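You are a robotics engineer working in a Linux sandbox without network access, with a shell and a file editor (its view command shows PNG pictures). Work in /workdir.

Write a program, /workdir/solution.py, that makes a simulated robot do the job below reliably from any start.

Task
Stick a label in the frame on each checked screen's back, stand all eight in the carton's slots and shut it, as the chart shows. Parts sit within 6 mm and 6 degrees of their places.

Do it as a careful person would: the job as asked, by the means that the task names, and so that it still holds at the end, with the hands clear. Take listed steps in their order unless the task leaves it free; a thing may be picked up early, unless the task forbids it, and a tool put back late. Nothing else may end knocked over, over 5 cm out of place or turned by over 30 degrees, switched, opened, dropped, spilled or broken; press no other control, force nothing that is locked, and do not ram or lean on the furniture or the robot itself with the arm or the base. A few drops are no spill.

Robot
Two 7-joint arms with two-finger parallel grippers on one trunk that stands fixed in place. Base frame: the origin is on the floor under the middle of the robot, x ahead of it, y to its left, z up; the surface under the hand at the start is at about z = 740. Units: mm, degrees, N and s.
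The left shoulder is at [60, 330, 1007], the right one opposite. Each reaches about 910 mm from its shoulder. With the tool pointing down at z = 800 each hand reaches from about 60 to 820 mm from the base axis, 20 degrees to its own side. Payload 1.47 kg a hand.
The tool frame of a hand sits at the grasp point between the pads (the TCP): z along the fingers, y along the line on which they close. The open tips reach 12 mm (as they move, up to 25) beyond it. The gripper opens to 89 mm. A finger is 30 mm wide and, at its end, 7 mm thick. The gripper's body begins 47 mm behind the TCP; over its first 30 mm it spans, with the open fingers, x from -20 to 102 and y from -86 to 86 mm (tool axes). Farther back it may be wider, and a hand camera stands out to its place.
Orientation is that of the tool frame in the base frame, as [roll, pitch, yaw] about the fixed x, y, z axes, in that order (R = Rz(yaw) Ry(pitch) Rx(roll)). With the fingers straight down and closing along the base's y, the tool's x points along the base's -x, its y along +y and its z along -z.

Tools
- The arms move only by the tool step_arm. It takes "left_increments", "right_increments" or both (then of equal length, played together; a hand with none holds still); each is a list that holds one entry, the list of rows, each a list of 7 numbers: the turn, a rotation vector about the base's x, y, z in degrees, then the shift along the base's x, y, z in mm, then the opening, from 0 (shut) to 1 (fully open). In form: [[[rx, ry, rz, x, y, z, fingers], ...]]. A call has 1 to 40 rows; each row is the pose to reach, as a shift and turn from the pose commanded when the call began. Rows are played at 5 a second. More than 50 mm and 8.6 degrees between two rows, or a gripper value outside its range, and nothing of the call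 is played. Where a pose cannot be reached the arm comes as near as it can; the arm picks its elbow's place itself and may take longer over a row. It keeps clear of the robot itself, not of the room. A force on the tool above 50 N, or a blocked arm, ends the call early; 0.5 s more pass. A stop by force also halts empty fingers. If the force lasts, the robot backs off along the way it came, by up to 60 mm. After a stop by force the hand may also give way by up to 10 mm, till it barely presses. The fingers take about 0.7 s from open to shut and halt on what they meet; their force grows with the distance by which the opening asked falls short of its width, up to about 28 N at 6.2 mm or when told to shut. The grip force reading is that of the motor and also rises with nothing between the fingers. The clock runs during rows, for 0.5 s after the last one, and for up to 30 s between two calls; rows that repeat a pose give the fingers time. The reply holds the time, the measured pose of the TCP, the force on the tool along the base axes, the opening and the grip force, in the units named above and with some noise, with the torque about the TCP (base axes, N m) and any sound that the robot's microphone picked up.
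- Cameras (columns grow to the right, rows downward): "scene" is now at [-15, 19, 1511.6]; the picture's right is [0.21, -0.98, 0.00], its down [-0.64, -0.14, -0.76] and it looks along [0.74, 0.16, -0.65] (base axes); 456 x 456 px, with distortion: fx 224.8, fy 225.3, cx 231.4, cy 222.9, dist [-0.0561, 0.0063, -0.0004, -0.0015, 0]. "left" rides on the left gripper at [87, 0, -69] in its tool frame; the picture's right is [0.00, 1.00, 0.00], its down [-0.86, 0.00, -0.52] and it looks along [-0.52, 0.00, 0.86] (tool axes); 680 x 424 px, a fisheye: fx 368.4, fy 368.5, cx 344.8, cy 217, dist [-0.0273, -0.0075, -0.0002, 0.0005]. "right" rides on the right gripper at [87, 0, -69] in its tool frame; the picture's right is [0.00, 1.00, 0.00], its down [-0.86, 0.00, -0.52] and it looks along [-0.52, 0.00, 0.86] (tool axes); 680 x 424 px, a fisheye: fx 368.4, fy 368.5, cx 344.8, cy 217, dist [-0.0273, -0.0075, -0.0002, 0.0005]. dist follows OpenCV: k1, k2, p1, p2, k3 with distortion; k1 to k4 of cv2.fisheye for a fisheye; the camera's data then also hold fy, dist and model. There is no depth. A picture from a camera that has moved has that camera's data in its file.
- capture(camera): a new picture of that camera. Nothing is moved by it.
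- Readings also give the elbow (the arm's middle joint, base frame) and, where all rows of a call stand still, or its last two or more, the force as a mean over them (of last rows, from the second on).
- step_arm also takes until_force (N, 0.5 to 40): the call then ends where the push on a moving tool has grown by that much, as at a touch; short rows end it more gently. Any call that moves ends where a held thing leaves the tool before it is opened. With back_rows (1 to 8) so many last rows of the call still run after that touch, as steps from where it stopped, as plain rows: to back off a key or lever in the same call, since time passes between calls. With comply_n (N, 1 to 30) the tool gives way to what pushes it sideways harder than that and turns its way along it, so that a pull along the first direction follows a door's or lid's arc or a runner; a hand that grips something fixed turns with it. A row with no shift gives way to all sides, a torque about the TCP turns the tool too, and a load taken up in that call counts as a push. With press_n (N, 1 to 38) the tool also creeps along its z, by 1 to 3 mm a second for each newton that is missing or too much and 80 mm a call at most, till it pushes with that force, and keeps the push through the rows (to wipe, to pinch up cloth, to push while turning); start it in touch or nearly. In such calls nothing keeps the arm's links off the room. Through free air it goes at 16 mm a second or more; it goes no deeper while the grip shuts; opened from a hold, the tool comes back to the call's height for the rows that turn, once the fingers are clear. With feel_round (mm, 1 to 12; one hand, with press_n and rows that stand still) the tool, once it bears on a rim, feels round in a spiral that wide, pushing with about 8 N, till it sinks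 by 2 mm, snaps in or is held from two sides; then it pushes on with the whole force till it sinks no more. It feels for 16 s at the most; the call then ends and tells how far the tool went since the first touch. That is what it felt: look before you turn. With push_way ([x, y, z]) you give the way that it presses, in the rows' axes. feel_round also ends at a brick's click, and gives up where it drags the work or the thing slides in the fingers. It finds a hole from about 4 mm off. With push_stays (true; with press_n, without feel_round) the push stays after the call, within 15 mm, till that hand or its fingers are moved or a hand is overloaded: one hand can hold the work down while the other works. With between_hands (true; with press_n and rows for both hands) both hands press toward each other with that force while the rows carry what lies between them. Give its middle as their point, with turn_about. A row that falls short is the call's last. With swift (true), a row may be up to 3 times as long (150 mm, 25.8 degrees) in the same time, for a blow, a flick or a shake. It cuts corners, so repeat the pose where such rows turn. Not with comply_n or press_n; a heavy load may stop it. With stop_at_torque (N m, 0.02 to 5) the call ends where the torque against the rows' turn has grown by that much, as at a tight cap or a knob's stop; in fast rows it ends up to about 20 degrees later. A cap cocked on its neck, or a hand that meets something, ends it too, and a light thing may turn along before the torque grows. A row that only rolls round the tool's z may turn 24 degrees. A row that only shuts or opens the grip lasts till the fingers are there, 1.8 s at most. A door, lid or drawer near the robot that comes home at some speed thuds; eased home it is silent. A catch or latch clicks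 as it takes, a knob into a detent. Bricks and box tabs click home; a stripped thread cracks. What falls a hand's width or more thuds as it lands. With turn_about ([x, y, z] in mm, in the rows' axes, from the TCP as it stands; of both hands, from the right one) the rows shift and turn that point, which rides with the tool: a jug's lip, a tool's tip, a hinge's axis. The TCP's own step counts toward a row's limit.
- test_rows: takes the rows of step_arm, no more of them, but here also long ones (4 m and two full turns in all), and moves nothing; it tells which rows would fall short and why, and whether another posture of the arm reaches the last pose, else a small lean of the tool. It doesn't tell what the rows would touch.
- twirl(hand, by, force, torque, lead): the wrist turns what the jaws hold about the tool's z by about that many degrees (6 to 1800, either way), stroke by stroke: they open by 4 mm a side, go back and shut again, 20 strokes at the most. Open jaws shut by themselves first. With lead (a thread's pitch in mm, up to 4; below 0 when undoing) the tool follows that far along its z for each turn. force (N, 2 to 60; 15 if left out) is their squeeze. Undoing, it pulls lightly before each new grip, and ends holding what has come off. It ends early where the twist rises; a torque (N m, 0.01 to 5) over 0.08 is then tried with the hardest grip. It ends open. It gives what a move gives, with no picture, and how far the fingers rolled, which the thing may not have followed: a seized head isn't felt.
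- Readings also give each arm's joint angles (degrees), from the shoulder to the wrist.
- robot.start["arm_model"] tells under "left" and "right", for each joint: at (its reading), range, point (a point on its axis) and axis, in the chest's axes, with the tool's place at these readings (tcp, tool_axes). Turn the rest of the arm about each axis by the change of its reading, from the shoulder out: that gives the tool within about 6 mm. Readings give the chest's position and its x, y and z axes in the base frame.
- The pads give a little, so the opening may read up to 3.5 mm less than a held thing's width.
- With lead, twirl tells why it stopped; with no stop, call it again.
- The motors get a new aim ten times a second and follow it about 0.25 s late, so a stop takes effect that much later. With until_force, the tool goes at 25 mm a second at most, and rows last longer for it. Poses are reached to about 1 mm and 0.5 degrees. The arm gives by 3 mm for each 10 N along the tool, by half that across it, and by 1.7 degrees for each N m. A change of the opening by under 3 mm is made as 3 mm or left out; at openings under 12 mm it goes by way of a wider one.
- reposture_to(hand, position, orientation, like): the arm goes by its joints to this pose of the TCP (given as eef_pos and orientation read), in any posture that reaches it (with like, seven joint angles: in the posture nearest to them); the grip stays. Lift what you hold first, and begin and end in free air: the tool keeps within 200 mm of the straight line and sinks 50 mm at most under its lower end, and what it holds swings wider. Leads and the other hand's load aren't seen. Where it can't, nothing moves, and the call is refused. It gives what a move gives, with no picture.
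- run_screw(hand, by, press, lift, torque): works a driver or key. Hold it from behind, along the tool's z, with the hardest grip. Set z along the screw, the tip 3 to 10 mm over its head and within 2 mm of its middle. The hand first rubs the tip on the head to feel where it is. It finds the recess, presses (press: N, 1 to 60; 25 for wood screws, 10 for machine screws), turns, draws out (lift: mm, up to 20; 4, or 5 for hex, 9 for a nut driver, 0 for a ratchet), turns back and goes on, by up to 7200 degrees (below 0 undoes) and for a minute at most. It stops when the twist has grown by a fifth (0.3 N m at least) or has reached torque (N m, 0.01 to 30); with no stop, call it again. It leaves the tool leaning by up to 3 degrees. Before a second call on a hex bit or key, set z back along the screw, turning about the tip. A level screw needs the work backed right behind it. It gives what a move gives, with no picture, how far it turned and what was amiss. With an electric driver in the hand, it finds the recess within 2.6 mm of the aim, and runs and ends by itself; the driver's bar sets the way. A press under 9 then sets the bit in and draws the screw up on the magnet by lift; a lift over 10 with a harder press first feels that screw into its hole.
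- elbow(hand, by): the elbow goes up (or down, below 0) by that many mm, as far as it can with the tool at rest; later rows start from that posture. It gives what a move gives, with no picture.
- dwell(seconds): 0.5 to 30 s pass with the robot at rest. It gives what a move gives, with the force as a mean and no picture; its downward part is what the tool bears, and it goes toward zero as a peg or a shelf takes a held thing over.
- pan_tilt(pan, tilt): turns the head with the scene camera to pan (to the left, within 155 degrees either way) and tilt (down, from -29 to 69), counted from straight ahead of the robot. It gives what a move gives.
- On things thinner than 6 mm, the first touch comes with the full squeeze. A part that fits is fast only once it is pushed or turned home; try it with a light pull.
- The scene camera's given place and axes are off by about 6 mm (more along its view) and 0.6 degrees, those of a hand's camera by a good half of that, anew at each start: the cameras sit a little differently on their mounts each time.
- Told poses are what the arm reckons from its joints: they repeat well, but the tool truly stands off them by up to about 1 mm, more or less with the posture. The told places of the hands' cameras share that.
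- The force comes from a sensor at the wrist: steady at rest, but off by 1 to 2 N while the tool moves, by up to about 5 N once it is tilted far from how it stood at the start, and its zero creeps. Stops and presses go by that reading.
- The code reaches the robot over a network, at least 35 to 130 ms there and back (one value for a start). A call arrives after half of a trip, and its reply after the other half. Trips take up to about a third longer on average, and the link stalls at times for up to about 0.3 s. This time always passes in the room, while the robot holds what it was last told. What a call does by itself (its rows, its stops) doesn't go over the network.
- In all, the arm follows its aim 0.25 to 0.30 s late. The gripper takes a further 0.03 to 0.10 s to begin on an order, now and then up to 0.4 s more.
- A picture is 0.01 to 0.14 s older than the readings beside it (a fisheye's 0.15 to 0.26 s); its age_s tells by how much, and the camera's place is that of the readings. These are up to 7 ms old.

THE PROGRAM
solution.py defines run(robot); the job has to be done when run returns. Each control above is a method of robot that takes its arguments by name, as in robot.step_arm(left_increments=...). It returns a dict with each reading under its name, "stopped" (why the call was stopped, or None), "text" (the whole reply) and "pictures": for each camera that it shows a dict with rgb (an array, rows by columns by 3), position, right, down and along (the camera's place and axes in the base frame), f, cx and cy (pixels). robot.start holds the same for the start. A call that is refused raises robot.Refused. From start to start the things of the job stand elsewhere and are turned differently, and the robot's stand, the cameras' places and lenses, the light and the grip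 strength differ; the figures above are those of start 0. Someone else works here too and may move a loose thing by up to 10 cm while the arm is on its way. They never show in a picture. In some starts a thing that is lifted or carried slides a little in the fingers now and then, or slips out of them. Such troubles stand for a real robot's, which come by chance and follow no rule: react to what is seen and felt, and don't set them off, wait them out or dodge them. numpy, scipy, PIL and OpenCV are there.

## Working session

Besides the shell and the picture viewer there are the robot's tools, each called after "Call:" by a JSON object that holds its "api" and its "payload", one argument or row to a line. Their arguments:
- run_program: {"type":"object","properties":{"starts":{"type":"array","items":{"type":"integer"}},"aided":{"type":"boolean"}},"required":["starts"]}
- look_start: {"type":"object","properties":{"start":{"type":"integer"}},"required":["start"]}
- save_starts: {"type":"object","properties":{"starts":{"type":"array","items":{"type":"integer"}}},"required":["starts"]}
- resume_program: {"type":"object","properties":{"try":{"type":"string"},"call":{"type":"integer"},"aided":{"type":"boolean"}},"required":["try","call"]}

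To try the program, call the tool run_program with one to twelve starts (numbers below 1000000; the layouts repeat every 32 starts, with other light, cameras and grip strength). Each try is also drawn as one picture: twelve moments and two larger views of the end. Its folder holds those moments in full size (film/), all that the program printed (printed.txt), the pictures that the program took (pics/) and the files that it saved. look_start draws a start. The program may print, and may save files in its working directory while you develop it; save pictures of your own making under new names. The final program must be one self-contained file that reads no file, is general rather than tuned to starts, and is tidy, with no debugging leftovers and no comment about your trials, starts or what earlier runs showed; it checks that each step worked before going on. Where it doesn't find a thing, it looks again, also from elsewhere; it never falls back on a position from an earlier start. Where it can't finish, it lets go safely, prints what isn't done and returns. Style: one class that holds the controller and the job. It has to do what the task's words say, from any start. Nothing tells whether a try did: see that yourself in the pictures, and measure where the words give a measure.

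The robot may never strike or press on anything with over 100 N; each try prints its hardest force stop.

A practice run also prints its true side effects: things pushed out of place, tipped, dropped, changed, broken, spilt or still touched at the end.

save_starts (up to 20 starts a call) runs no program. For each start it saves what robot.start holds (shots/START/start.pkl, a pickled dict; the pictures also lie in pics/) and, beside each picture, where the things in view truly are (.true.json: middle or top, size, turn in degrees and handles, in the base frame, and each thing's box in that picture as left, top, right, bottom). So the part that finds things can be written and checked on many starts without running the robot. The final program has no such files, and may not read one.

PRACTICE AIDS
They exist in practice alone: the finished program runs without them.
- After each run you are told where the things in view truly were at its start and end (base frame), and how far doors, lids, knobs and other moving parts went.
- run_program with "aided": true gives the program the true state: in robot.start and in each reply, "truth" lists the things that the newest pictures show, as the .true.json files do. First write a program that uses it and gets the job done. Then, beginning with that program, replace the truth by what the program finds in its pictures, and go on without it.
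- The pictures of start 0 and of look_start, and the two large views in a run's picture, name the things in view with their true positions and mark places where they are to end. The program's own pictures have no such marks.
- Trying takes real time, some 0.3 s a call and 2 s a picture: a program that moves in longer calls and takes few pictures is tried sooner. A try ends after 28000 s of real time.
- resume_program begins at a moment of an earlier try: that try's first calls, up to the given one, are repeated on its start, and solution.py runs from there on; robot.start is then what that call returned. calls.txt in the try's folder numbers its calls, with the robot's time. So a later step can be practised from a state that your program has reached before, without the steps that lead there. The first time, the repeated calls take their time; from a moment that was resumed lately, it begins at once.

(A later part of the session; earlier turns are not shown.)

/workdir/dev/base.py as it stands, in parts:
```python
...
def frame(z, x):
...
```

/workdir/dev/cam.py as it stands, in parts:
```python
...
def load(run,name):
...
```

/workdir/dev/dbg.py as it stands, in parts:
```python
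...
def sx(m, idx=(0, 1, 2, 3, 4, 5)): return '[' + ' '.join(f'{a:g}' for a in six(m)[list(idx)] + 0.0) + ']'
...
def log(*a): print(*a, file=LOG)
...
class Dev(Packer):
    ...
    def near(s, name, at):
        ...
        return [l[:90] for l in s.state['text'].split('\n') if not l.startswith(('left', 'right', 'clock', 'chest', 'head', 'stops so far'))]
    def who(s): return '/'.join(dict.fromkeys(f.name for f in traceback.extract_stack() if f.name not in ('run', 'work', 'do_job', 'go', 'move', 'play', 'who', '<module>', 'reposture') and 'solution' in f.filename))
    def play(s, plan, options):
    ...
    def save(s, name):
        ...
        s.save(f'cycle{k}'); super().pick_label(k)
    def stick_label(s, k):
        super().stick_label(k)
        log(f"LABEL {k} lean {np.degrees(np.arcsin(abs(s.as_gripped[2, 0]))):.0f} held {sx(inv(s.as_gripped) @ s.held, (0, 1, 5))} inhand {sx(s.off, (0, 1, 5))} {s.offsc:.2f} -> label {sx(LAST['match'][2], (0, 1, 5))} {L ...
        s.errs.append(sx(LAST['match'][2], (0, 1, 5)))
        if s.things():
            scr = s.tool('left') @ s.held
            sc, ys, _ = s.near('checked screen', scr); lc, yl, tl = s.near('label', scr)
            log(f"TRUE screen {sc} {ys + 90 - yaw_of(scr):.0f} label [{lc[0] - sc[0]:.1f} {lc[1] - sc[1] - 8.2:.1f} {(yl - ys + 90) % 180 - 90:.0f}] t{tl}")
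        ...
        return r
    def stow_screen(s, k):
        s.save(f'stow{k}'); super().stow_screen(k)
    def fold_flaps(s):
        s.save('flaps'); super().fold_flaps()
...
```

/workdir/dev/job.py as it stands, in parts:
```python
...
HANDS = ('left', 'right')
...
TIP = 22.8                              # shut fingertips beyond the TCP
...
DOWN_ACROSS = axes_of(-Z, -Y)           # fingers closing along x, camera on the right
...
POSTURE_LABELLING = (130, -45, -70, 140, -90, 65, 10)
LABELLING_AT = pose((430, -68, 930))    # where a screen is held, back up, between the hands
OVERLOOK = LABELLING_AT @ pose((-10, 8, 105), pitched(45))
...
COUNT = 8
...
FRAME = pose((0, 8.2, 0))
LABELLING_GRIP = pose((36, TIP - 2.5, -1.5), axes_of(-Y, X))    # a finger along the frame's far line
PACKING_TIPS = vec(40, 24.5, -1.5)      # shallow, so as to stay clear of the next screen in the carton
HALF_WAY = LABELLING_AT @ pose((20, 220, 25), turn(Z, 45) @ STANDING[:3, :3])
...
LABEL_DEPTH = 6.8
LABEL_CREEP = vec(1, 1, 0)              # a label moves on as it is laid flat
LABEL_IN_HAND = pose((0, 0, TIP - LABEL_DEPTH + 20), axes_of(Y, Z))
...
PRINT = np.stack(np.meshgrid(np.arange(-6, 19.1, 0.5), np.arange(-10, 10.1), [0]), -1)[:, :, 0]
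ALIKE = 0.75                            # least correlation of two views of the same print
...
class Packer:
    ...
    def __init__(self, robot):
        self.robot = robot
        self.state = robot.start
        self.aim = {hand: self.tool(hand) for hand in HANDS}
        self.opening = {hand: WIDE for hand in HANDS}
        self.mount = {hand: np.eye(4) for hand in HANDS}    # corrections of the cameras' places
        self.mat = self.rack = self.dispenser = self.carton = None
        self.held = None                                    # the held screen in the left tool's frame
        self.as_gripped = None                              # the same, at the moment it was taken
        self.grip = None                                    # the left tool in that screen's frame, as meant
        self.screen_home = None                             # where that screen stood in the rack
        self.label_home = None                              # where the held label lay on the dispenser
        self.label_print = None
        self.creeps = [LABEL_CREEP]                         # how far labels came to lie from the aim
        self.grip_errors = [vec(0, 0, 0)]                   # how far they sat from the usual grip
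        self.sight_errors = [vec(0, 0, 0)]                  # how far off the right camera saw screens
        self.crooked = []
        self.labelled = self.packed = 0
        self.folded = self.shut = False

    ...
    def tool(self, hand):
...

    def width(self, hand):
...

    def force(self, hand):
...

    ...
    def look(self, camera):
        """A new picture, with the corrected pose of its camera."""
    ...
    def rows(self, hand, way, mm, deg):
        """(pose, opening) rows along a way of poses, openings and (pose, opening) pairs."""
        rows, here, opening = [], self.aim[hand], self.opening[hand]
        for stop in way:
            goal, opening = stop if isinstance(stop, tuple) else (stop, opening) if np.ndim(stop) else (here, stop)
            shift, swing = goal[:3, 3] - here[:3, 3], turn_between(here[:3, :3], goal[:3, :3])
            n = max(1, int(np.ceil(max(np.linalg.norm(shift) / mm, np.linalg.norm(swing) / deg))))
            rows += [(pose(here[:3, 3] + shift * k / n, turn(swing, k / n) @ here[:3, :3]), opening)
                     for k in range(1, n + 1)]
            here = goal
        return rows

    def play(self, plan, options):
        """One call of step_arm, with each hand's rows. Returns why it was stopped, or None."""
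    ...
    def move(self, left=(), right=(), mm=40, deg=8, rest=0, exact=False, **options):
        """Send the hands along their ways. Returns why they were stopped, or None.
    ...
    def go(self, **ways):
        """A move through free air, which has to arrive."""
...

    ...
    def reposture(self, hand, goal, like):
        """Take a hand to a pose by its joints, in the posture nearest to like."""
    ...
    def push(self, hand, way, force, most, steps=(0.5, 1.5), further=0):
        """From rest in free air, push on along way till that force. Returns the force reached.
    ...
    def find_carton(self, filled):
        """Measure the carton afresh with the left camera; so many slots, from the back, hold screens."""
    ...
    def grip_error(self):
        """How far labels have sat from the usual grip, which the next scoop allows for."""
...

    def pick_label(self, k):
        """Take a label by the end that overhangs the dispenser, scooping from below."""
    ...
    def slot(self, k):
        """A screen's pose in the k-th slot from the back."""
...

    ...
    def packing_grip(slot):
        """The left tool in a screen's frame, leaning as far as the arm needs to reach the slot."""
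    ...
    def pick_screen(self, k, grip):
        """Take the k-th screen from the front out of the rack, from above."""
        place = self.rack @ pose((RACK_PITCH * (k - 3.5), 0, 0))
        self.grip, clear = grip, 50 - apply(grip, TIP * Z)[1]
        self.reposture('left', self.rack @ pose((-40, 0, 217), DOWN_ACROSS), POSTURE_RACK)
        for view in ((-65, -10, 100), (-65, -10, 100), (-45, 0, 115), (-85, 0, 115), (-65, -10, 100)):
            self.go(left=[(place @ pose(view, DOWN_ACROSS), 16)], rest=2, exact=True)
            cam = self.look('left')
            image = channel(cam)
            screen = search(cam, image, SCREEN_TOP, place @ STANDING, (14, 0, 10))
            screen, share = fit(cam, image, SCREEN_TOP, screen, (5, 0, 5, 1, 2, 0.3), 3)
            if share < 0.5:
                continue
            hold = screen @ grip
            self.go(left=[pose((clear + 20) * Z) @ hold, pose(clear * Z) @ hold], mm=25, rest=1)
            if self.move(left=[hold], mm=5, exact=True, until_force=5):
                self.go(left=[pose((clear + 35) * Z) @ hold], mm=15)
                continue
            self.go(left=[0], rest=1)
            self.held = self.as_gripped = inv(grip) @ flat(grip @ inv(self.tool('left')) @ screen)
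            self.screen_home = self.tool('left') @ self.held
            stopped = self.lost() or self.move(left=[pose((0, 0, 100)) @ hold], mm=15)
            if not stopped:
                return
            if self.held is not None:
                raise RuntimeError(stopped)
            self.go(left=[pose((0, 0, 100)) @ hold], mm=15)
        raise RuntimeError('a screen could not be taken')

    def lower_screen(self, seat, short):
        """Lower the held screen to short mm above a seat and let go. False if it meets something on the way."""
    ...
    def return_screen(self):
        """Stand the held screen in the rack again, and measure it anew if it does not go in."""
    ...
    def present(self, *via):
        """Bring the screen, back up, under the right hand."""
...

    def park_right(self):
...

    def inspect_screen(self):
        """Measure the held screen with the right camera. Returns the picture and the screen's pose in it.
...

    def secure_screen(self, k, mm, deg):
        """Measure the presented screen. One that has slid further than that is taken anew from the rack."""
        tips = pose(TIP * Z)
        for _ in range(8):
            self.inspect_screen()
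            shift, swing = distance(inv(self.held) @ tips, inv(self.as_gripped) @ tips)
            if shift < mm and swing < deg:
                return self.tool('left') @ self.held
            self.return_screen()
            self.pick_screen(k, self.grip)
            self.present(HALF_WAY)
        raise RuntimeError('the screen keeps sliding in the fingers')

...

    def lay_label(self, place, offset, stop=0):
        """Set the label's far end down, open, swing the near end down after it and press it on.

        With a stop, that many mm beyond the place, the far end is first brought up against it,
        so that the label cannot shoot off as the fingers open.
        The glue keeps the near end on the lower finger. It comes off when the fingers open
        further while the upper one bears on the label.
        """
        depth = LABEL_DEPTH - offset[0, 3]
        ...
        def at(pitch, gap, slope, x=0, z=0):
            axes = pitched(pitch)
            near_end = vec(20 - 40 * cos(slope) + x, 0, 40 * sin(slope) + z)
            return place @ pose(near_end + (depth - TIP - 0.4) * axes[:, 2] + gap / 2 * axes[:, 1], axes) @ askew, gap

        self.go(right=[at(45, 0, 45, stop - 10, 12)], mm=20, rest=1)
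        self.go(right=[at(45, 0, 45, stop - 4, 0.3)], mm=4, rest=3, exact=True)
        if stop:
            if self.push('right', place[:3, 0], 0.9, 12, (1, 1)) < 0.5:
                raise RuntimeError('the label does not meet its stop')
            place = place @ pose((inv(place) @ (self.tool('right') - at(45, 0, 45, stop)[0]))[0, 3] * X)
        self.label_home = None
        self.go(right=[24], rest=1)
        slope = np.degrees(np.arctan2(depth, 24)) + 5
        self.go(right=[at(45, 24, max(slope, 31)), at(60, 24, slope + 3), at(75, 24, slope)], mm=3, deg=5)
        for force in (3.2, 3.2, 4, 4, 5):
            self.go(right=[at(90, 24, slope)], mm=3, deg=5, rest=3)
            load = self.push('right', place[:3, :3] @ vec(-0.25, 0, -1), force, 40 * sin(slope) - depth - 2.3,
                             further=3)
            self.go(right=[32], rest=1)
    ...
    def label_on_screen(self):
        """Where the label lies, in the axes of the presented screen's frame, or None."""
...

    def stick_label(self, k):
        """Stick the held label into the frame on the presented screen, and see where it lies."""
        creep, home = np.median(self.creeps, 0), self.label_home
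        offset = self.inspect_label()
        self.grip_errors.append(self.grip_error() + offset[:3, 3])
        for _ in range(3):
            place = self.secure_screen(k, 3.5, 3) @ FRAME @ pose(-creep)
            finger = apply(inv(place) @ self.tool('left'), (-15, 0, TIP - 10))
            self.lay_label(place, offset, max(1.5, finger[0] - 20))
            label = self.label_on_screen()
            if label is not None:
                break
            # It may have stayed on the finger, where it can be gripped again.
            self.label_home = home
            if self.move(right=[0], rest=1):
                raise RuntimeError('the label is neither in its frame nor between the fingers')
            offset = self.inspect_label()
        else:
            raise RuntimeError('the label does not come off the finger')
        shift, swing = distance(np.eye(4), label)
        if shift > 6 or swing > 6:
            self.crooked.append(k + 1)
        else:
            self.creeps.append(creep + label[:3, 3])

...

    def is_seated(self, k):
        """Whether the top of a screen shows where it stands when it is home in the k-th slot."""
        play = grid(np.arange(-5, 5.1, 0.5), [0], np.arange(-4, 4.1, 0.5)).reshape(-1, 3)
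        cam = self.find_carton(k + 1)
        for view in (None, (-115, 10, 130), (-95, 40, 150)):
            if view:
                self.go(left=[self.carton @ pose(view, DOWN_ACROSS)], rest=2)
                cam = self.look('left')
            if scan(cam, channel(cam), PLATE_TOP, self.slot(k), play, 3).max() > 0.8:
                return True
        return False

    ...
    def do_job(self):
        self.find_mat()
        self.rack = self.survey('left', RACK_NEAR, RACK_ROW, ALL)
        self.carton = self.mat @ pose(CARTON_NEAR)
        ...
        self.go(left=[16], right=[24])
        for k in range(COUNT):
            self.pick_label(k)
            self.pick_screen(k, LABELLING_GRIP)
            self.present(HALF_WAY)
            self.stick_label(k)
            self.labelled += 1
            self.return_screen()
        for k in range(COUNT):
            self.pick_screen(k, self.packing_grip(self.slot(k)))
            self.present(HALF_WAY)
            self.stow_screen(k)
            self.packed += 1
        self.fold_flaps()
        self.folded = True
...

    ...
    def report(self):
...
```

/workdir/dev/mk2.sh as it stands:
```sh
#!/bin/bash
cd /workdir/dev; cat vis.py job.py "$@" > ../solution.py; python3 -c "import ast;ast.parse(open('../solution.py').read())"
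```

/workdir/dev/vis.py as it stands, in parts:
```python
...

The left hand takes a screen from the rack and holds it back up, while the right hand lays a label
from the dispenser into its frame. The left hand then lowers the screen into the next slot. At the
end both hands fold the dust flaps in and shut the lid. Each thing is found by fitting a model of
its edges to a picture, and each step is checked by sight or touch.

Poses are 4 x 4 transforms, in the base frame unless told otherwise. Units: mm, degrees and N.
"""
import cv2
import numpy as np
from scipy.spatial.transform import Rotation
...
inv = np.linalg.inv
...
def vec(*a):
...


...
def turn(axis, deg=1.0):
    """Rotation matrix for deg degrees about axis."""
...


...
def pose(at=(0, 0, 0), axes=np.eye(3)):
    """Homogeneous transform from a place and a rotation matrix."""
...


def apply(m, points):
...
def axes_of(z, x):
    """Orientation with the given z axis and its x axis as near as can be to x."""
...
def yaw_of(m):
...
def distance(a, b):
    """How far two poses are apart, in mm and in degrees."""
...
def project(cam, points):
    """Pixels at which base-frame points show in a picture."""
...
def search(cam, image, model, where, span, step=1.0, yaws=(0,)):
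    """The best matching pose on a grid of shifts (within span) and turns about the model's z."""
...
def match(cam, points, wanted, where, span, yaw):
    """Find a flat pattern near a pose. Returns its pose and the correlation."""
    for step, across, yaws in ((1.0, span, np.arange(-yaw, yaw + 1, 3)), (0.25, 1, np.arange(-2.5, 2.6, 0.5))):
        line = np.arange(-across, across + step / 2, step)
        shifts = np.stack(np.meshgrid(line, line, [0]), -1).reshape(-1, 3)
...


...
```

```bash
cd /workdir/runs; python3 - <<'E'
import re,glob,numpy as np
rows=[]
for f in sorted(glob.glob('*/log.txt')):
    for l in open(f):
        m=re.search(r'LABEL (\d).*inhand \[([^\]]*)\] ([\d.]+) -> label \[([^\]]*)\]',l)
        if m: rows.append((f.split('/')[0],int(m[1]),np.array(m[2].split(),float),float(m[3]),np.array(m[4].split(),float)))
print(len(rows))
O=np.array([r[2] for r in rows]); print(np.percentile(O,[0,1,5,25,50,75,95,99,100],axis=0))
for r in rows:
    if abs(r[2][0])>3.5 or abs(r[2][1])>3.5 or abs(r[2][2])>6: print(r)
E
grep -n "" 101_start36/calls.txt | sed -n 95,125p | cut -c1-120
```

```text
328
[[ -2.7   -18.9   -44.5  ]
 [ -2.473  -4.865  -3.5  ]
 [ -1.6    -2.895  -2.5  ]
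 [ -0.8    -1.2    -1.   ]
 [ -0.2    -0.5     0.   ]
 [  0.3     0.2     1.   ]
 [  2.5     1.2     2.   ]
 [  3.373   1.873   3.   ]
 [  7.3     2.5     5.   ]]
('028_start12', 3, array([ 3.8, -1.3,  0.5]), 0.92, array([-0.2,  1.5, -1.5]))
('028_start5', 1, array([ 4. , -1.8, -1.5]), 0.93, array([-0.5, -0.5, -2.5]))
('039_start39', 0, array([ 0.2, -5. , -3. ]), 0.93, array([-1.1,  2.1, -4. ]))
('069_start12', 1, array([  7.3,  -8.8, -28.5]), 0.62, array([  3.7, -10.3, -16. ]))
('069_start8', 0, array([-0.8, -4. ,  1. ]), 0.94, array([-0.5,  4.5, -0.5]))
('069_start9', 0, array([-1.2, -4.3,  1.5]), 0.93, array([0.8, 3.3, 0.5]))
('073_start12', 1, array([  1.9, -18.9, -44.5]), 0.94, array([ 0.2, -0.5, -1. ]))
('075_start12', 0, array([ 0.5, -3.7, -1. ]), 0.94, array([ 0. ,  0.7, -1. ]))
('075_start33', 0, array([-1. , -5.2, -2. ]), 0.93, array([ 0.8,  1.7, -1. ]))
('075_start8', 0, array([ 0. , -3.8,  2. ]), 0.94, array([-1.2,  3. ,  0. ]))
('076_start34', 0, array([-1. , -4.2, -0.5]), 0.94, array([ 0.1,  1.7, -0.5]))
('076_start39', 0, array([ 0.3, -4.5, -1. ]), 0.94, array([ 0.2,  1. , -1. ]))
('089_start76', 0, array([-1.5, -4.2, -3. ]), 0.94, array([2. , 0.8, 0. ]))
95:95 144.2 s reposture_to
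96:96 145.6 s step_arm
97:97 145.6 s capture
98:98 147.6 s step_arm
99:99 150.2 s step_arm
100:100 151.6 s step_arm
101:101 153.6 s step_arm
102:102 154.8 s reposture_to
103:103 156.6 s step_arm
104:104 156.7 s capture
105:105 158.2 s step_arm
106:106 161.0 s step_arm
107:107 162.4 s step_arm
108:108 164.3 s step_arm
109:109 167.2 s reposture_to
110:110 171.9 s step_arm
111:111 174.1 s step_arm
112:112 174.2 s capture
113:113 175.6 s step_arm
114:114 175.7 s capture
115:115 183.1 s step_arm
116:116 183.2 s capture
117:117 190.8 s step_arm
118:118 192.0 s step_arm
119:119 193.9 s reposture_to
120:120 195.5 s step_arm
121:121 197.4 s step_arm
122:122 198.6 s step_arm
123:123 201.2 s step_arm
124:124 202.9 s step_arm
125:125 204.3 s step_arm
```

```bash
cd /workdir/runs; grep -H "left the tool\|slipped" */printed.txt | cut -c1-190 | tail -50; echo; grep -H "slide" */printed.txt | cut -c1-120 | tail -60
```

```text
026_start12/printed.txt:!! t=461 k=5 stick_label/stick_label/lay_label stopped in row 6 (right hand): the held thing left the tool; the commanded  [] w 2.9 14.4 at [[431.1, -57.4, 955.5]]
026_start5/printed.txt:!! t=60 k=0 stick_label/stick_label/lay_label stopped in row 1 (right hand): the held thing left the tool; the commanded  [] w 2.9 14.7 at [[430.6, -58.8, 963.5]]
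026_start5/printed.txt:!! t=144 k=1 stick_label/stick_label/lay_label stopped in row 6 (right hand): the held thing left the tool; the commanded  [] w 2.9 13.6 at [[430.6, -59.2, 955.0]]
026_start5/printed.txt:!! t=228 k=2 stick_label/stick_label/lay_label stopped in row 3 (right hand): the held thing left the tool; the commanded  [] w 2.9 12.8 at [[431.4, -59.1, 965.3]]
028_start12/printed.txt:!! t=70 k=0 stick_label/stick_label/lay_label stopped in row 4 (right hand): the held thing left the tool; the commanded  [] w 2.9 14.1 at [[426.1, -56.3, 956.8]]
028_start12/printed.txt:!! t=448 k=4 stick_label/stick_label/lay_label stopped in row 4 (right hand): the held thing left the tool; the commanded  [] w 2.9 14.1 at [[425.1, -60.0, 957.0]]
028_start12/printed.txt:!! t=636 k=6 stick_label/stick_label/lay_label stopped in row 4 (right hand): the held thing left the tool; the commanded  [] w 2.9 16.0 at [[426.3, -58.5, 957.5]]
028_start12/printed.txt:!! t=704 k=7 pick_label/pick_label stopped in row 4 (right hand): the held thing left the tool; the commanded  [] w 8.0 0.4 at [[419.9, -80.6, 896.9]]
028_start5/printed.txt:!! t=344 k=3 stick_label/stick_label/lay_label/push stopped in row 1 (right hand): the held thing left the tool; the commanded  [] w 2.9 13.6 at [[426.2, -59.6, 956.4]
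029_start1/printed.txt:!! t=64 k=0 stick_label/stick_label/lay_label stopped in row 6 (right hand): the held thing left the tool; the commanded  [] w 2.9 14.3 at [[414.5, -55.3, 956.3]]
029_start1/printed.txt:!! t=287 k=3 pick_label/pick_label stopped in row 5 (right hand): the held thing left the tool; the commanded  [] w 7.9 0.4 at [[416.8, -156.5, 906.9]]
029_start1/printed.txt:!! t=429 k=4 stick_label/stick_label/lay_label stopped in row 6 (right hand): the held thing left the tool; the commanded  [] w 2.9 14.1 at [[414.3, -61.4, 956.6]]
029_start1/printed.txt:!! repost present ['stopped (right hand): the held thing left the tool; the commanded pose is now the measured']
029_start1/printed.txt:Stopped: stopped (right hand): the held thing left the tool; the commanded pose is now the measured one.
029_start12/printed.txt:!! t=391 k=4 pick_label/pick_label stopped in row 5 (right hand): the held thing left the tool; the commanded  [] w 8.0 0.4 at [[418.0, -175.3, 906.8]]
030_start14/printed.txt:!! t=19 k=0 pick_label/pick_label stopped in row 7 (right hand): the held thing left the tool; the commanded  [] w 16.5 0.3 at [[466.1, -251.8, 944.5]]
030_start14/printed.txt:!! t=68 k=0 stick_label/stick_label/lay_label stopped in row 2 (right hand): the held thing left the tool; the commanded  [] w 2.7 24.0 at [[420.5, -58.7, 959.9]]
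030_start14/printed.txt:!! t=176 k=1 stick_label/stick_label/lay_label stopped in row 2 (right hand): the held thing left the tool; the commanded  [] w 2.7 20.0 at [[417.8, -56.9, 957.6]]
030_start14/printed.txt:!! t=368 k=3 stick_label/stick_label/lay_label/push stopped in row 4 (right hand): the held thing left the tool; the commanded  [] w 2.7 20.0 at [[418.8, -59.0, 955.8
030_start14/printed.txt:!! t=445 k=4 pick_screen stopped in row 5 (left hand): the held thing left the tool; the commanded p [] w 0.0 0.3 at [[524.8, 388.9, 893.9]]
035_start4/printed.txt:!! t=76 k=0 return_label/lay_label/press_label/push stopped in row 2 (right hand): the held thing left the tool; the commanded  [] w 15.6 26.4 at [[493.8, -323.2, 839.
035_start4/printed.txt:!! t=118 k=0 return_label stopped in row 2 (right hand): the held thing left the tool; the commanded  [] w 15.6 24.3 at [[493.9, -226.7, 840.6]]
036_start14/printed.txt:!! t=166 k=1 stick_label/stick_label/raise_hand stopped in row 2 (right hand): the held thing left the tool; the commanded  [] w 2.7 24.0 at [[420.1, -60.3, 959.4]]
036_start14/printed.txt:!! t=272 k=2 stick_label/stick_label/raise_hand stopped in row 2 (right hand): the held thing left the tool; the commanded  [] w 2.7 24.0 at [[422.1, -63.4, 958.3]]
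036_start14/printed.txt:!! t=681 k=6 stick_label/stick_label/raise_hand stopped in row 2 (right hand): the held thing left the tool; the commanded  [] w 2.7 24.0 at [[421.7, -58.6, 959.0]]
036_start4/printed.txt:!! t=521 k=5 pick_label/pick_label stopped in row 7 (right hand): the held thing left the tool; the commanded  [] w 8.0 0.4 at [[466.4, -293.5, 942.8]]
037_start36/printed.txt:!! t=16 k=0 pick_label/pick_label row 6 (right hand): the held thing left the tool; th [] w 16.3 0.5 at [[469.5, -451.0, 930.1]]
038_start7/printed.txt:!! t=283 k=2 stick_label/stick_label/lay_label row 5 (right hand): the held thing left the tool; th [] w 2.9 13.7 at [[413.9, -59.8, 956.9]]
039_start36/printed.txt:!! t=16 k=0 pick_label/pick_label row 3 (right hand): the held thing left the tool; th [] w 16.3 0.5 at [[469.6, -451.3, 891.0]]
039_start4/printed.txt:!! t=124 k=1 pick_label/pick_label row 3 (right hand): the held thing left the tool; th [] w 8.0 0.4 at [[468.8, -419.1, 891.4]]
039_start4/printed.txt:!! t=784 k=7 pick_label/pick_label row 4 (right hand): the held thing left the tool; th [] w 8.0 0.4 at [[465.5, -229.3, 897.6]]
040_start36/printed.txt:!! t=187 k=1 pick_screen row 5 (left hand): the held thing left the tool; the [] w 0.0 0.5 at [[435.6, 190.5, 891.0]]
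040_start36/printed.txt:!! t=342 k=2 pick_label/pick_label row 6 (right hand): the held thing left the tool; th [] w 7.9 0.5 at [[468.0, -387.9, 919.6]]
040_start4/printed.txt:!! t=340 k=2 pick_screen row 7 (left hand): the held thing left the tool; the [] w 0.0 0.4 at [[464.6, 189.8, 919.4]]
040_start4/printed.txt:!! t=537 k=3 stick_label/stick_label/lay_label/lay_label/press_label row 4 (right hand): the held thing left the tool; th [] w 2.9 14.1 at [[412.9, -61.3, 956.8]]
063_start7/printed.txt:!! t=856 k=0 pick_label/pick_label row 6 (right hand): the held thing left the tool; th [] w 88.8 0.5 at [[468.1, -78.8, 923.1]]
069_start12/printed.txt:!! t=321 k=3 pick_label/pick_label row 6 (right hand): the held thing left the tool; th [] w 8.0 0.4 at [[416.7, -208.2, 926.7]]
069_start12/printed.txt:!! t=332 k=3 pick_screen row 5 (left hand): the held thing left the tool; the [] w 0.0 0.4 at [[444.6, 338.9, 891.0]]
069_start12/printed.txt:!! t=703 k=6 pick_label/pick_label row 4 (right hand): the held thing left the tool; th [] w 8.0 0.4 at [[416.8, -112.2, 901.3]]
070_start12/printed.txt:w2.1 t45 [3.0, -10.2, -0.7] y-20; stopped (right hand): the held thing left the tool; the commanded pose is now the measured one [ 445.1 -185.   979.9] [134.9, 0.5, 8
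075_start33/printed.txt:!! t=425 k=4 pick_screen row 5 (left hand): the held thing left the tool; the [] w 0.0 0.4 at [[473.9, 388.7, 894.1]]
075_start33/printed.txt:!! t=531 k=5 pick_screen row 5 (left hand): the held thing left the tool; the [] w 0.0 0.4 at [[504.4, 388.6, 895.0]]
076_start35/printed.txt:!! t=446 k=4 pick_screen row 6 (left hand): the held thing left the tool; the [] w 0.0 0.4 at [[576.2, 340.4, 905.6]]
076_start36/printed.txt:Stopped: the label slipped out of the fingers.
076_start39/printed.txt:!! t=18 k=0 pick_label/pick_label row 5 (right hand): the held thing left the tool; th [] w 16.4 0.4 at [[465.9, -299.2, 916.8]]
089_start67/printed.txt:!! t=153 k=1 pick_label/pick_label row 5 (right hand): the held thing left the tool; th [] w 7.9 0.3 at [[517.8, -269.2, 909.5]]
089_start68/printed.txt:!! t=429 k=4 pick_label/pick_label row 5 (right hand): the held thing left the tool; th [] w 8.1 0.4 at [[466.6, -325.7, 913.7]]
089_start71/printed.txt:!! t=427 k=4 pick_label/pick_label row 6 (right hand): the held thing left the tool; th [] w 8.1 0.3 at [[466.8, -173.5, 927.7]]
089_start76/printed.txt:!! t=653 k=6 pick_screen row 6 (left hand): the held thing left the tool; the [] w 0.0 0.3 at [[533.2, 338.6, 907.9]]
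101_start77/printed.txt:!! t=1230 k=8/5 pick_screen row 5 (left hand): the held thing left the tool; the [] w 0.0 31.7 at [[655.5, 238.9, 892.0]]

028_start12/printed.txt:!! t=675 k=6 stow_screen/secure_screen/inspect_screen slide [0.9 -2.6 3.3]
029_start1/printed.txt:!! t=309 k=3 stick_label/stick_label/secure_screen/inspect_screen slide [1.6 -1.3 3.8]
029_start1/printed.txt:!! t=352 k=3 stick_label/stick_label/inspect_screen slide [1.5 -1.4 3.8]
029_start1/printed.txt:!! t=403 k=4 stick_label/stick_label/secure_screen/inspect_screen slide [1.1 -0.5 3.1]
029_start1/printed.txt:!! t=441 k=4 stick_label/stick_label/inspect_screen slide [1.2 -0.6 3.2]
029_start12/printed.txt:!! t=132 k=1 stick_label/stick_label/secure_screen/inspect_screen slide [1.5 -3.1 4.4]
029_start12/printed.txt:!! t=173 k=1 stick_label/stick_label/inspect_screen slide [1.2 -2.9 4.5]
029_start12/printed.txt:!! t=412 k=4 stick_label/stick_label/secure_screen/inspect_screen slide [0.1 -2.3 3.1]
029_start12/printed.txt:!! t=451 k=4 stick_label/stick_label/inspect_screen slide [0.1 -2.3 3.2]
030_start1/printed.txt:!! t=39 k=0 stick_label/stick_label/secure_screen/inspect_screen slide [0.9 -0.1 2]
030_start1/printed.txt:!! t=233 k=2 stick_label/stick_label/secure_screen/inspect_screen slide [1.8 -1.4 3.9]
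030_start1/printed.txt:!! t=275 k=2 stick_label/stick_label/inspect_screen slide [1.4 -1.4 4]
030_start1/printed.txt:!! t=708 k=7 stick_label/stick_label/secure_screen/inspect_screen slide [1 -2.1 4]
030_start1/printed.txt:!! t=756 k=7 stick_label/stick_label/inspect_screen slide [1 -1.9 3.9]
036_start14/printed.txt:!! t=245 k=2 stick_label/stick_label/secure_screen/inspect_screen slide [1.1 -4.2 4.2]
036_start14/printed.txt:!! t=298 k=2 stick_label/stick_label/inspect_screen slide [1.3 -4.5 4.2]
036_start14/printed.txt:!! t=452 k=4 stick_label/stick_label/secure_screen/inspect_screen slide [-0.4 -6.4 3.7]
036_start14/printed.txt:!! t=502 k=4 stick_label/stick_label/inspect_screen slide [0 -6.4 3.8]
036_start14/printed.txt:!! t=756 k=7 stick_label/stick_label/secure_screen/inspect_screen slide [-3.5 -0.5 0.1]
036_start14/printed.txt:!! t=803 k=7 stick_label/stick_label/inspect_screen slide [-3.7 -0.3 0.2]
036_start34/printed.txt:!! t=39 k=0 stick_label/stick_label/secure_screen/inspect_screen slide [-3.5 1.3 -0.2]
036_start34/printed.txt:!! t=87 k=0 stick_label/stick_label/inspect_screen slide [-3.7 1.5 0.1]
036_start34/printed.txt:!! t=188 k=1 stick_label/stick_label/inspect_screen slide [-3.4 1.4 -0.2]
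036_start34/printed.txt:!! t=239 k=2 stick_label/stick_label/secure_screen/inspect_screen slide [-3.3 1.6 -0.1]
036_start34/printed.txt:!! t=291 k=2 stick_label/stick_label/inspect_screen slide [-3.4 1.5 -0.2]
036_start34/printed.txt:!! t=392 k=3 stick_label/stick_label/inspect_screen slide [-3.6 1.5 -0.1]
036_start34/printed.txt:!! t=547 k=5 stick_label/stick_label/secure_screen/inspect_screen slide [-3.2 1.6 -0.1]
036_start34/printed.txt:!! t=593 k=5 stick_label/stick_label/inspect_screen slide [-3.4 1.2 0]
036_start4/printed.txt:!! t=542 k=5 stick_label/stick_label/secure_screen/inspect_screen slide [1.9 -2.7 4]
036_start4/printed.txt:!! t=593 k=5 stick_label/stick_label/inspect_screen slide [2 -3.4 4.1]
036_start45/printed.txt:!! t=257 k=2 stick_label/stick_label/secure_screen/inspect_screen slide [1.1 -3.9 3.5]
036_start45/printed.txt:!! t=309 k=2 stick_label/stick_label/inspect_screen slide [1.2 -4 3.5]
039_start39/printed.txt:!! t=114 k=0 stow_screen/secure_screen/inspect_screen slide [1 -4.2 6.6]
039_start39/printed.txt:!! t=482 k=4 stick_label/stick_label/secure_screen/inspect_screen slide [1.1 -4.2 6.8]
040_start4/printed.txt:!! t=358 k=2 stick_label/stick_label/secure_screen/inspect_screen slide [3 -6.6 6.1]
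069_start12/printed.txt:!! t=356 k=3 stick_label/stick_label/secure_screen/inspect_screen slide [-4.2 2.1 -0.1]
069_start13/printed.txt:!! t=219 k=1 stow_screen/secure_screen/inspect_screen slide [-0.9 -8.9 6.4]
075_start33/printed.txt:!! t=552 k=5 stick_label/stick_label/secure_screen/inspect_screen slide [-7.5 -1.1 -1.7]
076_start39/printed.txt:!! t=549 k=4 stow_screen/secure_screen/inspect_screen slide [2 -5.3 5.1]
089_start67/printed.txt:!! t=876 k=7 stick_label/stick_label/secure_screen/inspect_screen slide [-1.8 -6.4 3.9]
089_start67/printed.txt:!! t=915 k=7 stick_label/stick_label/secure_screen/inspect_screen slide [1.3 -7.2 5.5]
089_start77/printed.txt:!! t=823 k=7 stow_screen/secure_screen/inspect_screen slide [-5.7 1.3 -2.8]
101_start77/printed.txt:!! t=49 k=0/0 stick_label/secure_scree slide [1.6 -1.6 4.4]
101_start77/printed.txt:!! t=198 k=1/0 stick_label/secure_scree slide [0.2 -3 3.1]
101_start77/printed.txt:!! t=1084 k=8/2 stow_screen/secure_scree slide [-5.1 -0.1 0.1]
101_start77/printed.txt:!! t=1161 k=8/3 stow_screen/secure_scree slide [2.2 -3.6 3.9]
```

```bash
cd /workdir/dev; cat vis.py job.py > /tmp/m9.py; cat > /tmp/t1.py <<'E'
import sys,pickle,glob,time; sys.path.insert(0,'/tmp')
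from m9 import *
ims=[]
for f in ['101_start36/f010_match','101_start36/f017_match','101_start36/f018_match']:
    d=pickle.load(open('/workdir/runs/'+f+'.pkl','rb'))
    cam=d['cam']; uv=project(cam,apply(d['prior'],(0,0,0))).astype(int)
    im=cv2.resize(np.ascontiguousarray(cam['rgb'][max(0,uv[1]-90):uv[1]+90,uv[0]-110:uv[0]+110]),(550,450),interpolation=cv2.INTER_CUBIC)
    ims.append(im)
    for lo in (0,12,20,26):
        t=time.time(); w,s=match(cam,PRINT[:,lo:],(lambda p:p/p.std())(d['shades'][:,lo:]),d['prior'],22,54)
        o=inv(d['prior'])@w; print(f,lo,np.round(o[:2,3],1),round(yaw_of(o),1),round(s,2),round(time.time()-t,1))
cv2.imwrite('/tmp/a.png',np.hstack(ims)[...,::-1])
E
python3 /tmp/t1.py; grep -n "match" ../runs/069_start12/log.txt | head -8
```

```text
101_start36/f010_match 0 [-2.5 -0.5] 0.5 0.96 6.2
101_start36/f010_match 12 [-2.5 -0.6] 1.0 0.97 4.5
101_start36/f010_match 20 [-2.5 -0.3] -0.5 0.96 3.6
101_start36/f010_match 26 [-2.5 -0.3] -0.5 0.96 2.7
101_start36/f017_match 0 [-8.5 -6.2] 36.5 0.7 5.7
101_start36/f017_match 12 [-7.5 -5.4] 36.0 0.81 4.5
101_start36/f017_match 20 [-8.3 -6. ] 37.0 0.91 3.8
101_start36/f017_match 26 [-8.5 -6.2] 37.0 0.95 2.9
101_start36/f018_match 0 [-8.5 -6.5] 37.5 0.72 6.7
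101_start36/f018_match 12 [-7.5 -5.8] 37.5 0.84 4.6
101_start36/f018_match 20 [-8.7 -6.3] 36.5 0.92 3.6
101_start36/f018_match 26 [-8.5 -6.6] 38.5 0.95 3.1
30:  match 10 [0 -3.2 0 0 0 0.5] score 0.94
68:  match 13 [-1.3 1.8 0 0 0 0] score 0.95
100:  match 18 [-8.6 -0.7 0 0 0 -16] score 0.36
102:  match 19 [7.3 -8.8 0 0 0 -28.5] score 0.62
127:  match 22 [3.7 -10.3 0 0 0 -16] score 0.94
159:  match 27 [0.7 -0.3 0 0 0 -1.5] score 0.93
197:  match 30 [0 0.5 0 0 0 -0.5] score 0.93
239:  match 36 [-0.3 -0.2 0 0 0 -3.5] score 0.92
```

View /tmp/a.png

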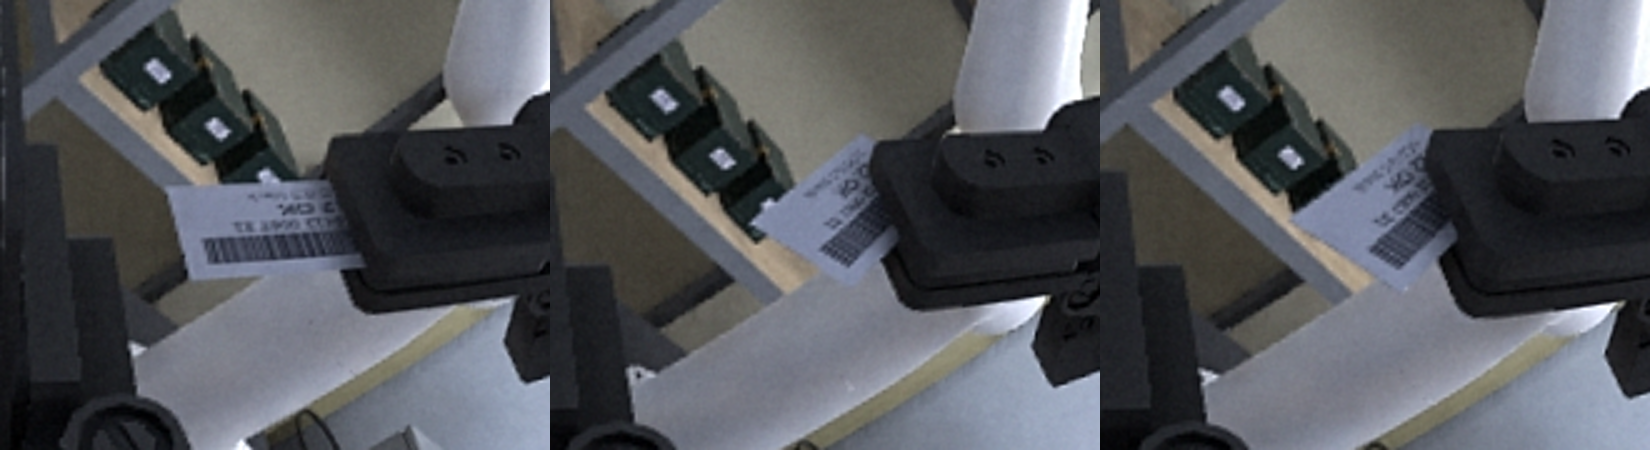

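```bash
cd /workdir/dev; cp job.py job_v9.py; cp vis.py vis_v9.py; cp dbg.py dbg_v9.py; python3 - <<'E'
s=open('job.py').read()
def rep(a,b):
    global s
    assert s.count(a)==1,(s.count(a),a)
    s=s.replace(a,b)
rep("LABELLING_GRIP = pose((36, TIP - 2.5, -1.5), axes_of(-Y, X))    # a finger along the frame's far line",
    "LABELLING_GRIP = pose((38, TIP - 2.5, -1.5), axes_of(-Y, X))    # a finger along the frame's far line")
rep("LABEL_CREEP = vec(1, 1, 0) ","LABEL_CREEP = vec(2, 1, 0) ")
a=s.index("    def secure_screen("); b=s.index("    def lay_label(")
s=s[:a]+'''    def has_slid(self, mm, deg):
        """Measure the presented screen, and tell whether it has slid in the fingers by more than that."""
        self.inspect_screen()
        tips = pose(TIP * Z)
        shift, swing = distance(inv(self.held) @ tips, inv(self.as_gripped) @ tips)
        return shift > mm or swing > deg

    def inspect_label(self):
        """Measure the held label with the left camera. Returns its offset from the usual grip.

        The left hand does the turning, since a label works loose in a hand that tilts. The wider
        searches go by the far end of the print alone, as the fingers may hide the rest.
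        """
        before = self.aim['left']
        for view, span, yaw, cut in (((-15, 85, 38), 7, 18, 0), ((-15, 95, 43), 22, 60, 24), ((-5, 85, 33), 22, 90, 24)):
            self.go(left=[self.aim['right'] @ inv(pose(view, axes_of(-Y, -Z)))], rest=2)
            usual = self.tool('right') @ LABEL_IN_HAND
            seen, score = match(self.look('left'), PRINT[:, cut:], self.label_print[:, cut:], usual, span, yaw)
            if score > ALIKE:
                self.go(left=[before])
                return inv(usual) @ seen
        raise RuntimeError('the held label is not to be seen')

    def regrip_label(self):
        """Let the empty left hand hold the label's far end, while the right takes it anew in the usual grip."""
        self.reposture('right', OVERLOOK, POSTURE_LABELLING)
        self.go(left=[(m @ LABELLING_GRIP, 16) for m in (HALF_WAY, pose(50 * Y) @ LABELLING_AT)])
        before, home, offset = self.aim['left'], self.label_home, self.inspect_label()
        usual = self.tool('right') @ LABEL_IN_HAND
        pinch = pose((9, -2, 0), turn(Z, -max(0, yaw_of(offset))) @ axes_of(-Y, X)) @ pose((15, 0, -TIP))
        self.go(left=[usual @ offset @ pinch @ pose(-45 * Z)], rest=1)
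        self.go(left=[usual @ offset @ pinch], mm=8, rest=1, exact=True)
        self.go(left=[0], rest=1)
        if not 0.15 < self.width('left') < 2:
            self.go(left=[16, self.aim['left'] @ pose(-45 * Z), before], mm=15)
            return
        self.label_home = None
        self.go(right=[16], rest=2)
        self.go(right=[OVERLOOK @ pose(-35 * Z)], mm=10)
        self.go(left=[usual @ pinch], mm=10, rest=1)
        self.go(right=[OVERLOOK], mm=8, rest=1)
        self.label_home = home
        self.go(right=[0], rest=1)
        self.go(left=[16], rest=2)
        self.go(left=[usual @ pinch @ pose(-45 * Z), before], mm=15)

'''+s[b:]
rep('''            if self.push('right', place[:3, 0], 0.9, 12, (1, 1)) < 0.5:
                raise RuntimeError('the label does not meet its stop')
            place = place @ pose((inv(place) @ (self.tool('right') - at(45, 0, 45, stop)[0]))[0, 3] * X)
''','''            load = self.push('right', place[:3, 0], 0.8, 12, (0.8, 0.8))
            if load < 0.5:
                raise RuntimeError('the label does not meet its stop')
            beyond = inv(place) @ (self.tool('right') - at(45, 0, 45, stop)[0])
            place = place @ pose((beyond[0, 3] - 0.5 * load) * X)
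''')
a=s.index("    def stick_label("); b=s.index("    def is_seated(")
s=s[:a]+'''    def stick_label(self, k, offset):
        """Stick the held label into the frame on the presented screen. False if it stays on the finger."""
        creep, home = np.median(self.creeps, 0), self.label_home
        self.grip_errors.append(self.grip_error() + offset[:3, 3])
        place = self.tool('left') @ self.held @ FRAME @ pose(-creep)
        finger = apply(inv(place) @ self.tool('left'), (-15, 0, TIP - 10))
        self.lay_label(place, offset, np.clip(finger[0] - 20, 4.5, 8))
        label = self.label_on_screen()
        if label is None:
            self.label_home = home
            if self.move(right=[0], rest=1):
                raise RuntimeError('the label is neither in its frame nor between the fingers')
            return False
        shift, swing = distance(np.eye(4), label)
        if shift > 6 or swing > 6:
            self.crooked.append(k + 1)
        else:
            self.creeps.append(creep + label[:3, 3])
        return True

    def label_screen(self, k):
        """Label the k-th screen and stand it in the rack again. What has slid in the fingers is gripped anew."""
        self.pick_label(k)
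        for _ in range(10):
            self.pick_screen(k, LABELLING_GRIP)
            self.present(HALF_WAY)
            offset = self.inspect_label()
            shift, swing = distance(np.eye(4), offset)
            askew, slid = shift > 6.5 or swing > 8, self.has_slid(3.5, 3)
            done = not askew and not slid and self.stick_label(k, offset)
            self.return_screen()
            if done:
                return
            if askew:
                self.regrip_label()
        raise RuntimeError('a label could not be stuck on')

    # ------------------------------------------------------------------ packing

    def stow_screen(self, k, aside):
        """Stand the presented screen in the k-th slot from the back. If it does not go in, present it again."""
        carry = pose(((LABELLING_AT[0, 3] + self.carton[0, 3]) / 2 - 30, self.carton[1, 3] / 2 + 50, 1010), DOWN_ACROSS)
        self.park_right()
        self.go(left=[carry])
        self.find_carton(k)
        seat = self.slot(k) @ pose(aside * X)
        tips = apply(inv(self.carton) @ seat @ inv(self.held), [(15, 0, TIP), (-15, 0, TIP)])
        if not self.lower_screen(seat, max(3, (-2 if k == 0 else -12) - tips[:, 2].min())):
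            self.go(left=[carry])
            self.present()
            self.inspect_screen()
            return False
        if not self.is_seated(k):
            raise RuntimeError('the screen is not seated in its slot')
        return True

    def pack_screen(self, k):
        """Take the k-th screen from the rack to its slot. One that has slid or does not go in is gripped anew."""
        asides = itertools.cycle((0, 0, 2.5, -2.5))
        for _ in range(10):
            self.pick_screen(k, self.packing_grip(self.slot(k)))
            self.present(HALF_WAY)
            if not self.has_slid(4.5, 8) and self.stow_screen(k, next(asides)):
                return
            self.return_screen()
        raise RuntimeError('a screen does not go into its slot')

'''+s[b:]
rep('''            self.pick_label(k)
            self.pick_screen(k, LABELLING_GRIP)
            self.present(HALF_WAY)
            self.stick_label(k)
            self.labelled += 1
            self.return_screen()
        for k in range(COUNT):
            self.pick_screen(k, self.packing_grip(self.slot(k)))
            self.present(HALF_WAY)
            self.stow_screen(k)
            self.packed += 1
''','''            self.label_screen(k)
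            self.labelled += 1
        for k in range(COUNT):
            self.pack_screen(k)
            self.packed += 1
''')
rep('''        self.grip = None                                    # the left tool in that screen's frame, as meant
''','')
rep("        self.grip, clear = grip, 50 - apply(grip, TIP * Z)[1]\n","        clear = 50 - apply(grip, TIP * Z)[1]\n")
open('job.py','w').write(s)

s=open('vis.py').read()
rep('''The left hand takes a screen from the rack and holds it back up, while the right hand lays a label
from the dispenser into its frame. The left hand then lowers the screen into the next slot. At the
end both hands fold the dust flaps in and shut the lid. Each thing is found by fitting a model of
its edges to a picture, and each step is checked by sight or touch.
''','''The left hand takes each screen from the rack and holds it back up, while the right hand lays a label
from the dispenser into its frame; the screen then goes back into the rack. When all are labelled,
the left hand lowers them into the slots one by one. At the end both hands fold the dust flaps in and
shut the lid. Each thing is found by fitting a model of its edges to a picture, and each step is
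checked by sight or touch.
''')
rep('import cv2\n','import itertools\n\nimport cv2\n')
rep('''    """Find a flat pattern near a pose. Returns its pose and the correlation."""
''','''    """Find a flat pattern near a pose. Returns its pose and the correlation."""
    wanted = wanted / wanted.std()
''')
open('vis.py','w').write(s)

s=open('dbg.py').read()
rep('''    def stick_label(s, k):
        super().stick_label(k)
''','''    def regrip_label(s):
        print(f"!! t={s.state['clock']:.0f} k={s.labelled} regrip {sx(s.off, (0, 1, 5))}"); super().regrip_label()
    def stick_label(s, k, offset):
        r = super().stick_label(k, offset)
''')
rep('''t{tl}")
''','''t{tl}")
        return r
''')
rep('''    def stow_screen(s, k):
        s.save(f'stow{k}'); super().stow_screen(k)
''','''    def stow_screen(s, k, aside):
        s.save(f'stow{k}'); return super().stow_screen(k, aside)
''')
rep("('run', 'work', 'do_job',","('run', 'work', 'do_job', 'label_screen', 'pack_screen',")
open('dbg.py','w').write(s)
E
cat > x22.py <<'E'
R0 = '/workdir/runs/101_start36/'
class Exp(Dev):
    def st(s, tag):
        keep = s.state
        usual = s.tool('right') @ LABEL_IN_HAND
        for cam in ('scene', 'left', 'right'):
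            s.state = s.robot.capture(camera=cam); r = s.near('label', usual)
            if r and np.linalg.norm(r[0]) < 60: break
        s.state = keep
        print(f"{s.state['clock']:.0f} {tag}: w{s.width('left')} {s.width('right')} F{np.round(s.force('left'), 1)} {np.round(s.force('right'), 1)} {r}")
    def play(s, plan, options):
        r = super().play(plan, options)
        if s.who().endswith('regrip_label'): s.st('+'.join(plan))
        return r
    def work(self):
        self.__dict__.update(pickle.load(open(R0 + 'state_cycle1.pkl', 'rb')))
        self.aim = {h: self.tool(h) for h in HANDS}; self.opening = {'left': 0, 'right': 0}
        self.label_print = pickle.load(open(R0 + 'f016_match.pkl', 'rb'))['shades']
        self.label_home = self.dispenser @ pose((0, -80, 0))
        self.held = self.as_gripped = inv(pose((36, TIP - 2.5, -1.5), axes_of(-Y, X)))
        self.screen_home = pose((0, 0, -100)) @ self.tool('left') @ self.held
        self.present(HALF_WAY); print(sx(self.inspect_label()), self.offsc)
        self.return_screen()
        self.regrip_label()
        self.pick_label = lambda k: None
        self.label_screen(1)
        self.report()
def run(robot):
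    Exp(robot).work()
E
./mk2.sh dbg.py x22.py; grep -n "pick_screen left\|present" ../runs/101_start36/log.txt | tail -7 | cut -c1-120
```

```text
116:t=156.6 pick_screen left [371.4, 219.6, 883.0] err [-0.1 0 0 0 0 -0.1] F [ 0.14 -0.19 -0.22] w 16.1 q [15, -20, 4, 1
118:t=158.2 pick_screen left [435.7, 193.1, 856.3] err [0.7 0 -0.5 0 0.1 0.2] F [0.3 0.1 0.3] w 16.1 q [15, -3, 5, 141, 
119:t=161.0 pick_screen left [436.1, 194.0, 802.2] err [-0.2 -0.4 1.1 0 0.2 0.2] F [ 0.4 -0.1  0. ] w 16.1 q [15, 4, 5, 
120:t=162.4 pick_screen left [436.0, 194.0, 802.0] err [-0.2 -0.3 1.3 0 0.2 0.2] F [ 0.26 -0.16  0.09] w 2.9 q [15, 4, 5
121:t=164.3 pick_screen left [436.1, 194.1, 902.7] err [-0.3 -0.4 0.6 0 0.2 0.1] F [ 0.1 -0.2 -0.4] w 2.9 q [15, -8, 5, 
122:t=167.2 present repost right err [-0.8 0.2 0.2 0.3 -0.2 -0.1] [112, -42, -48, 140, -78, 72, 6]
123:t=171.9 present left [465.9, -48.6, 927.6] err [0.1 -0.9 -0.4 -0.1 -0.1 -0.1] F [-0.1  0.7 -0.4] w 2.9 q [8, 23, 12,
```

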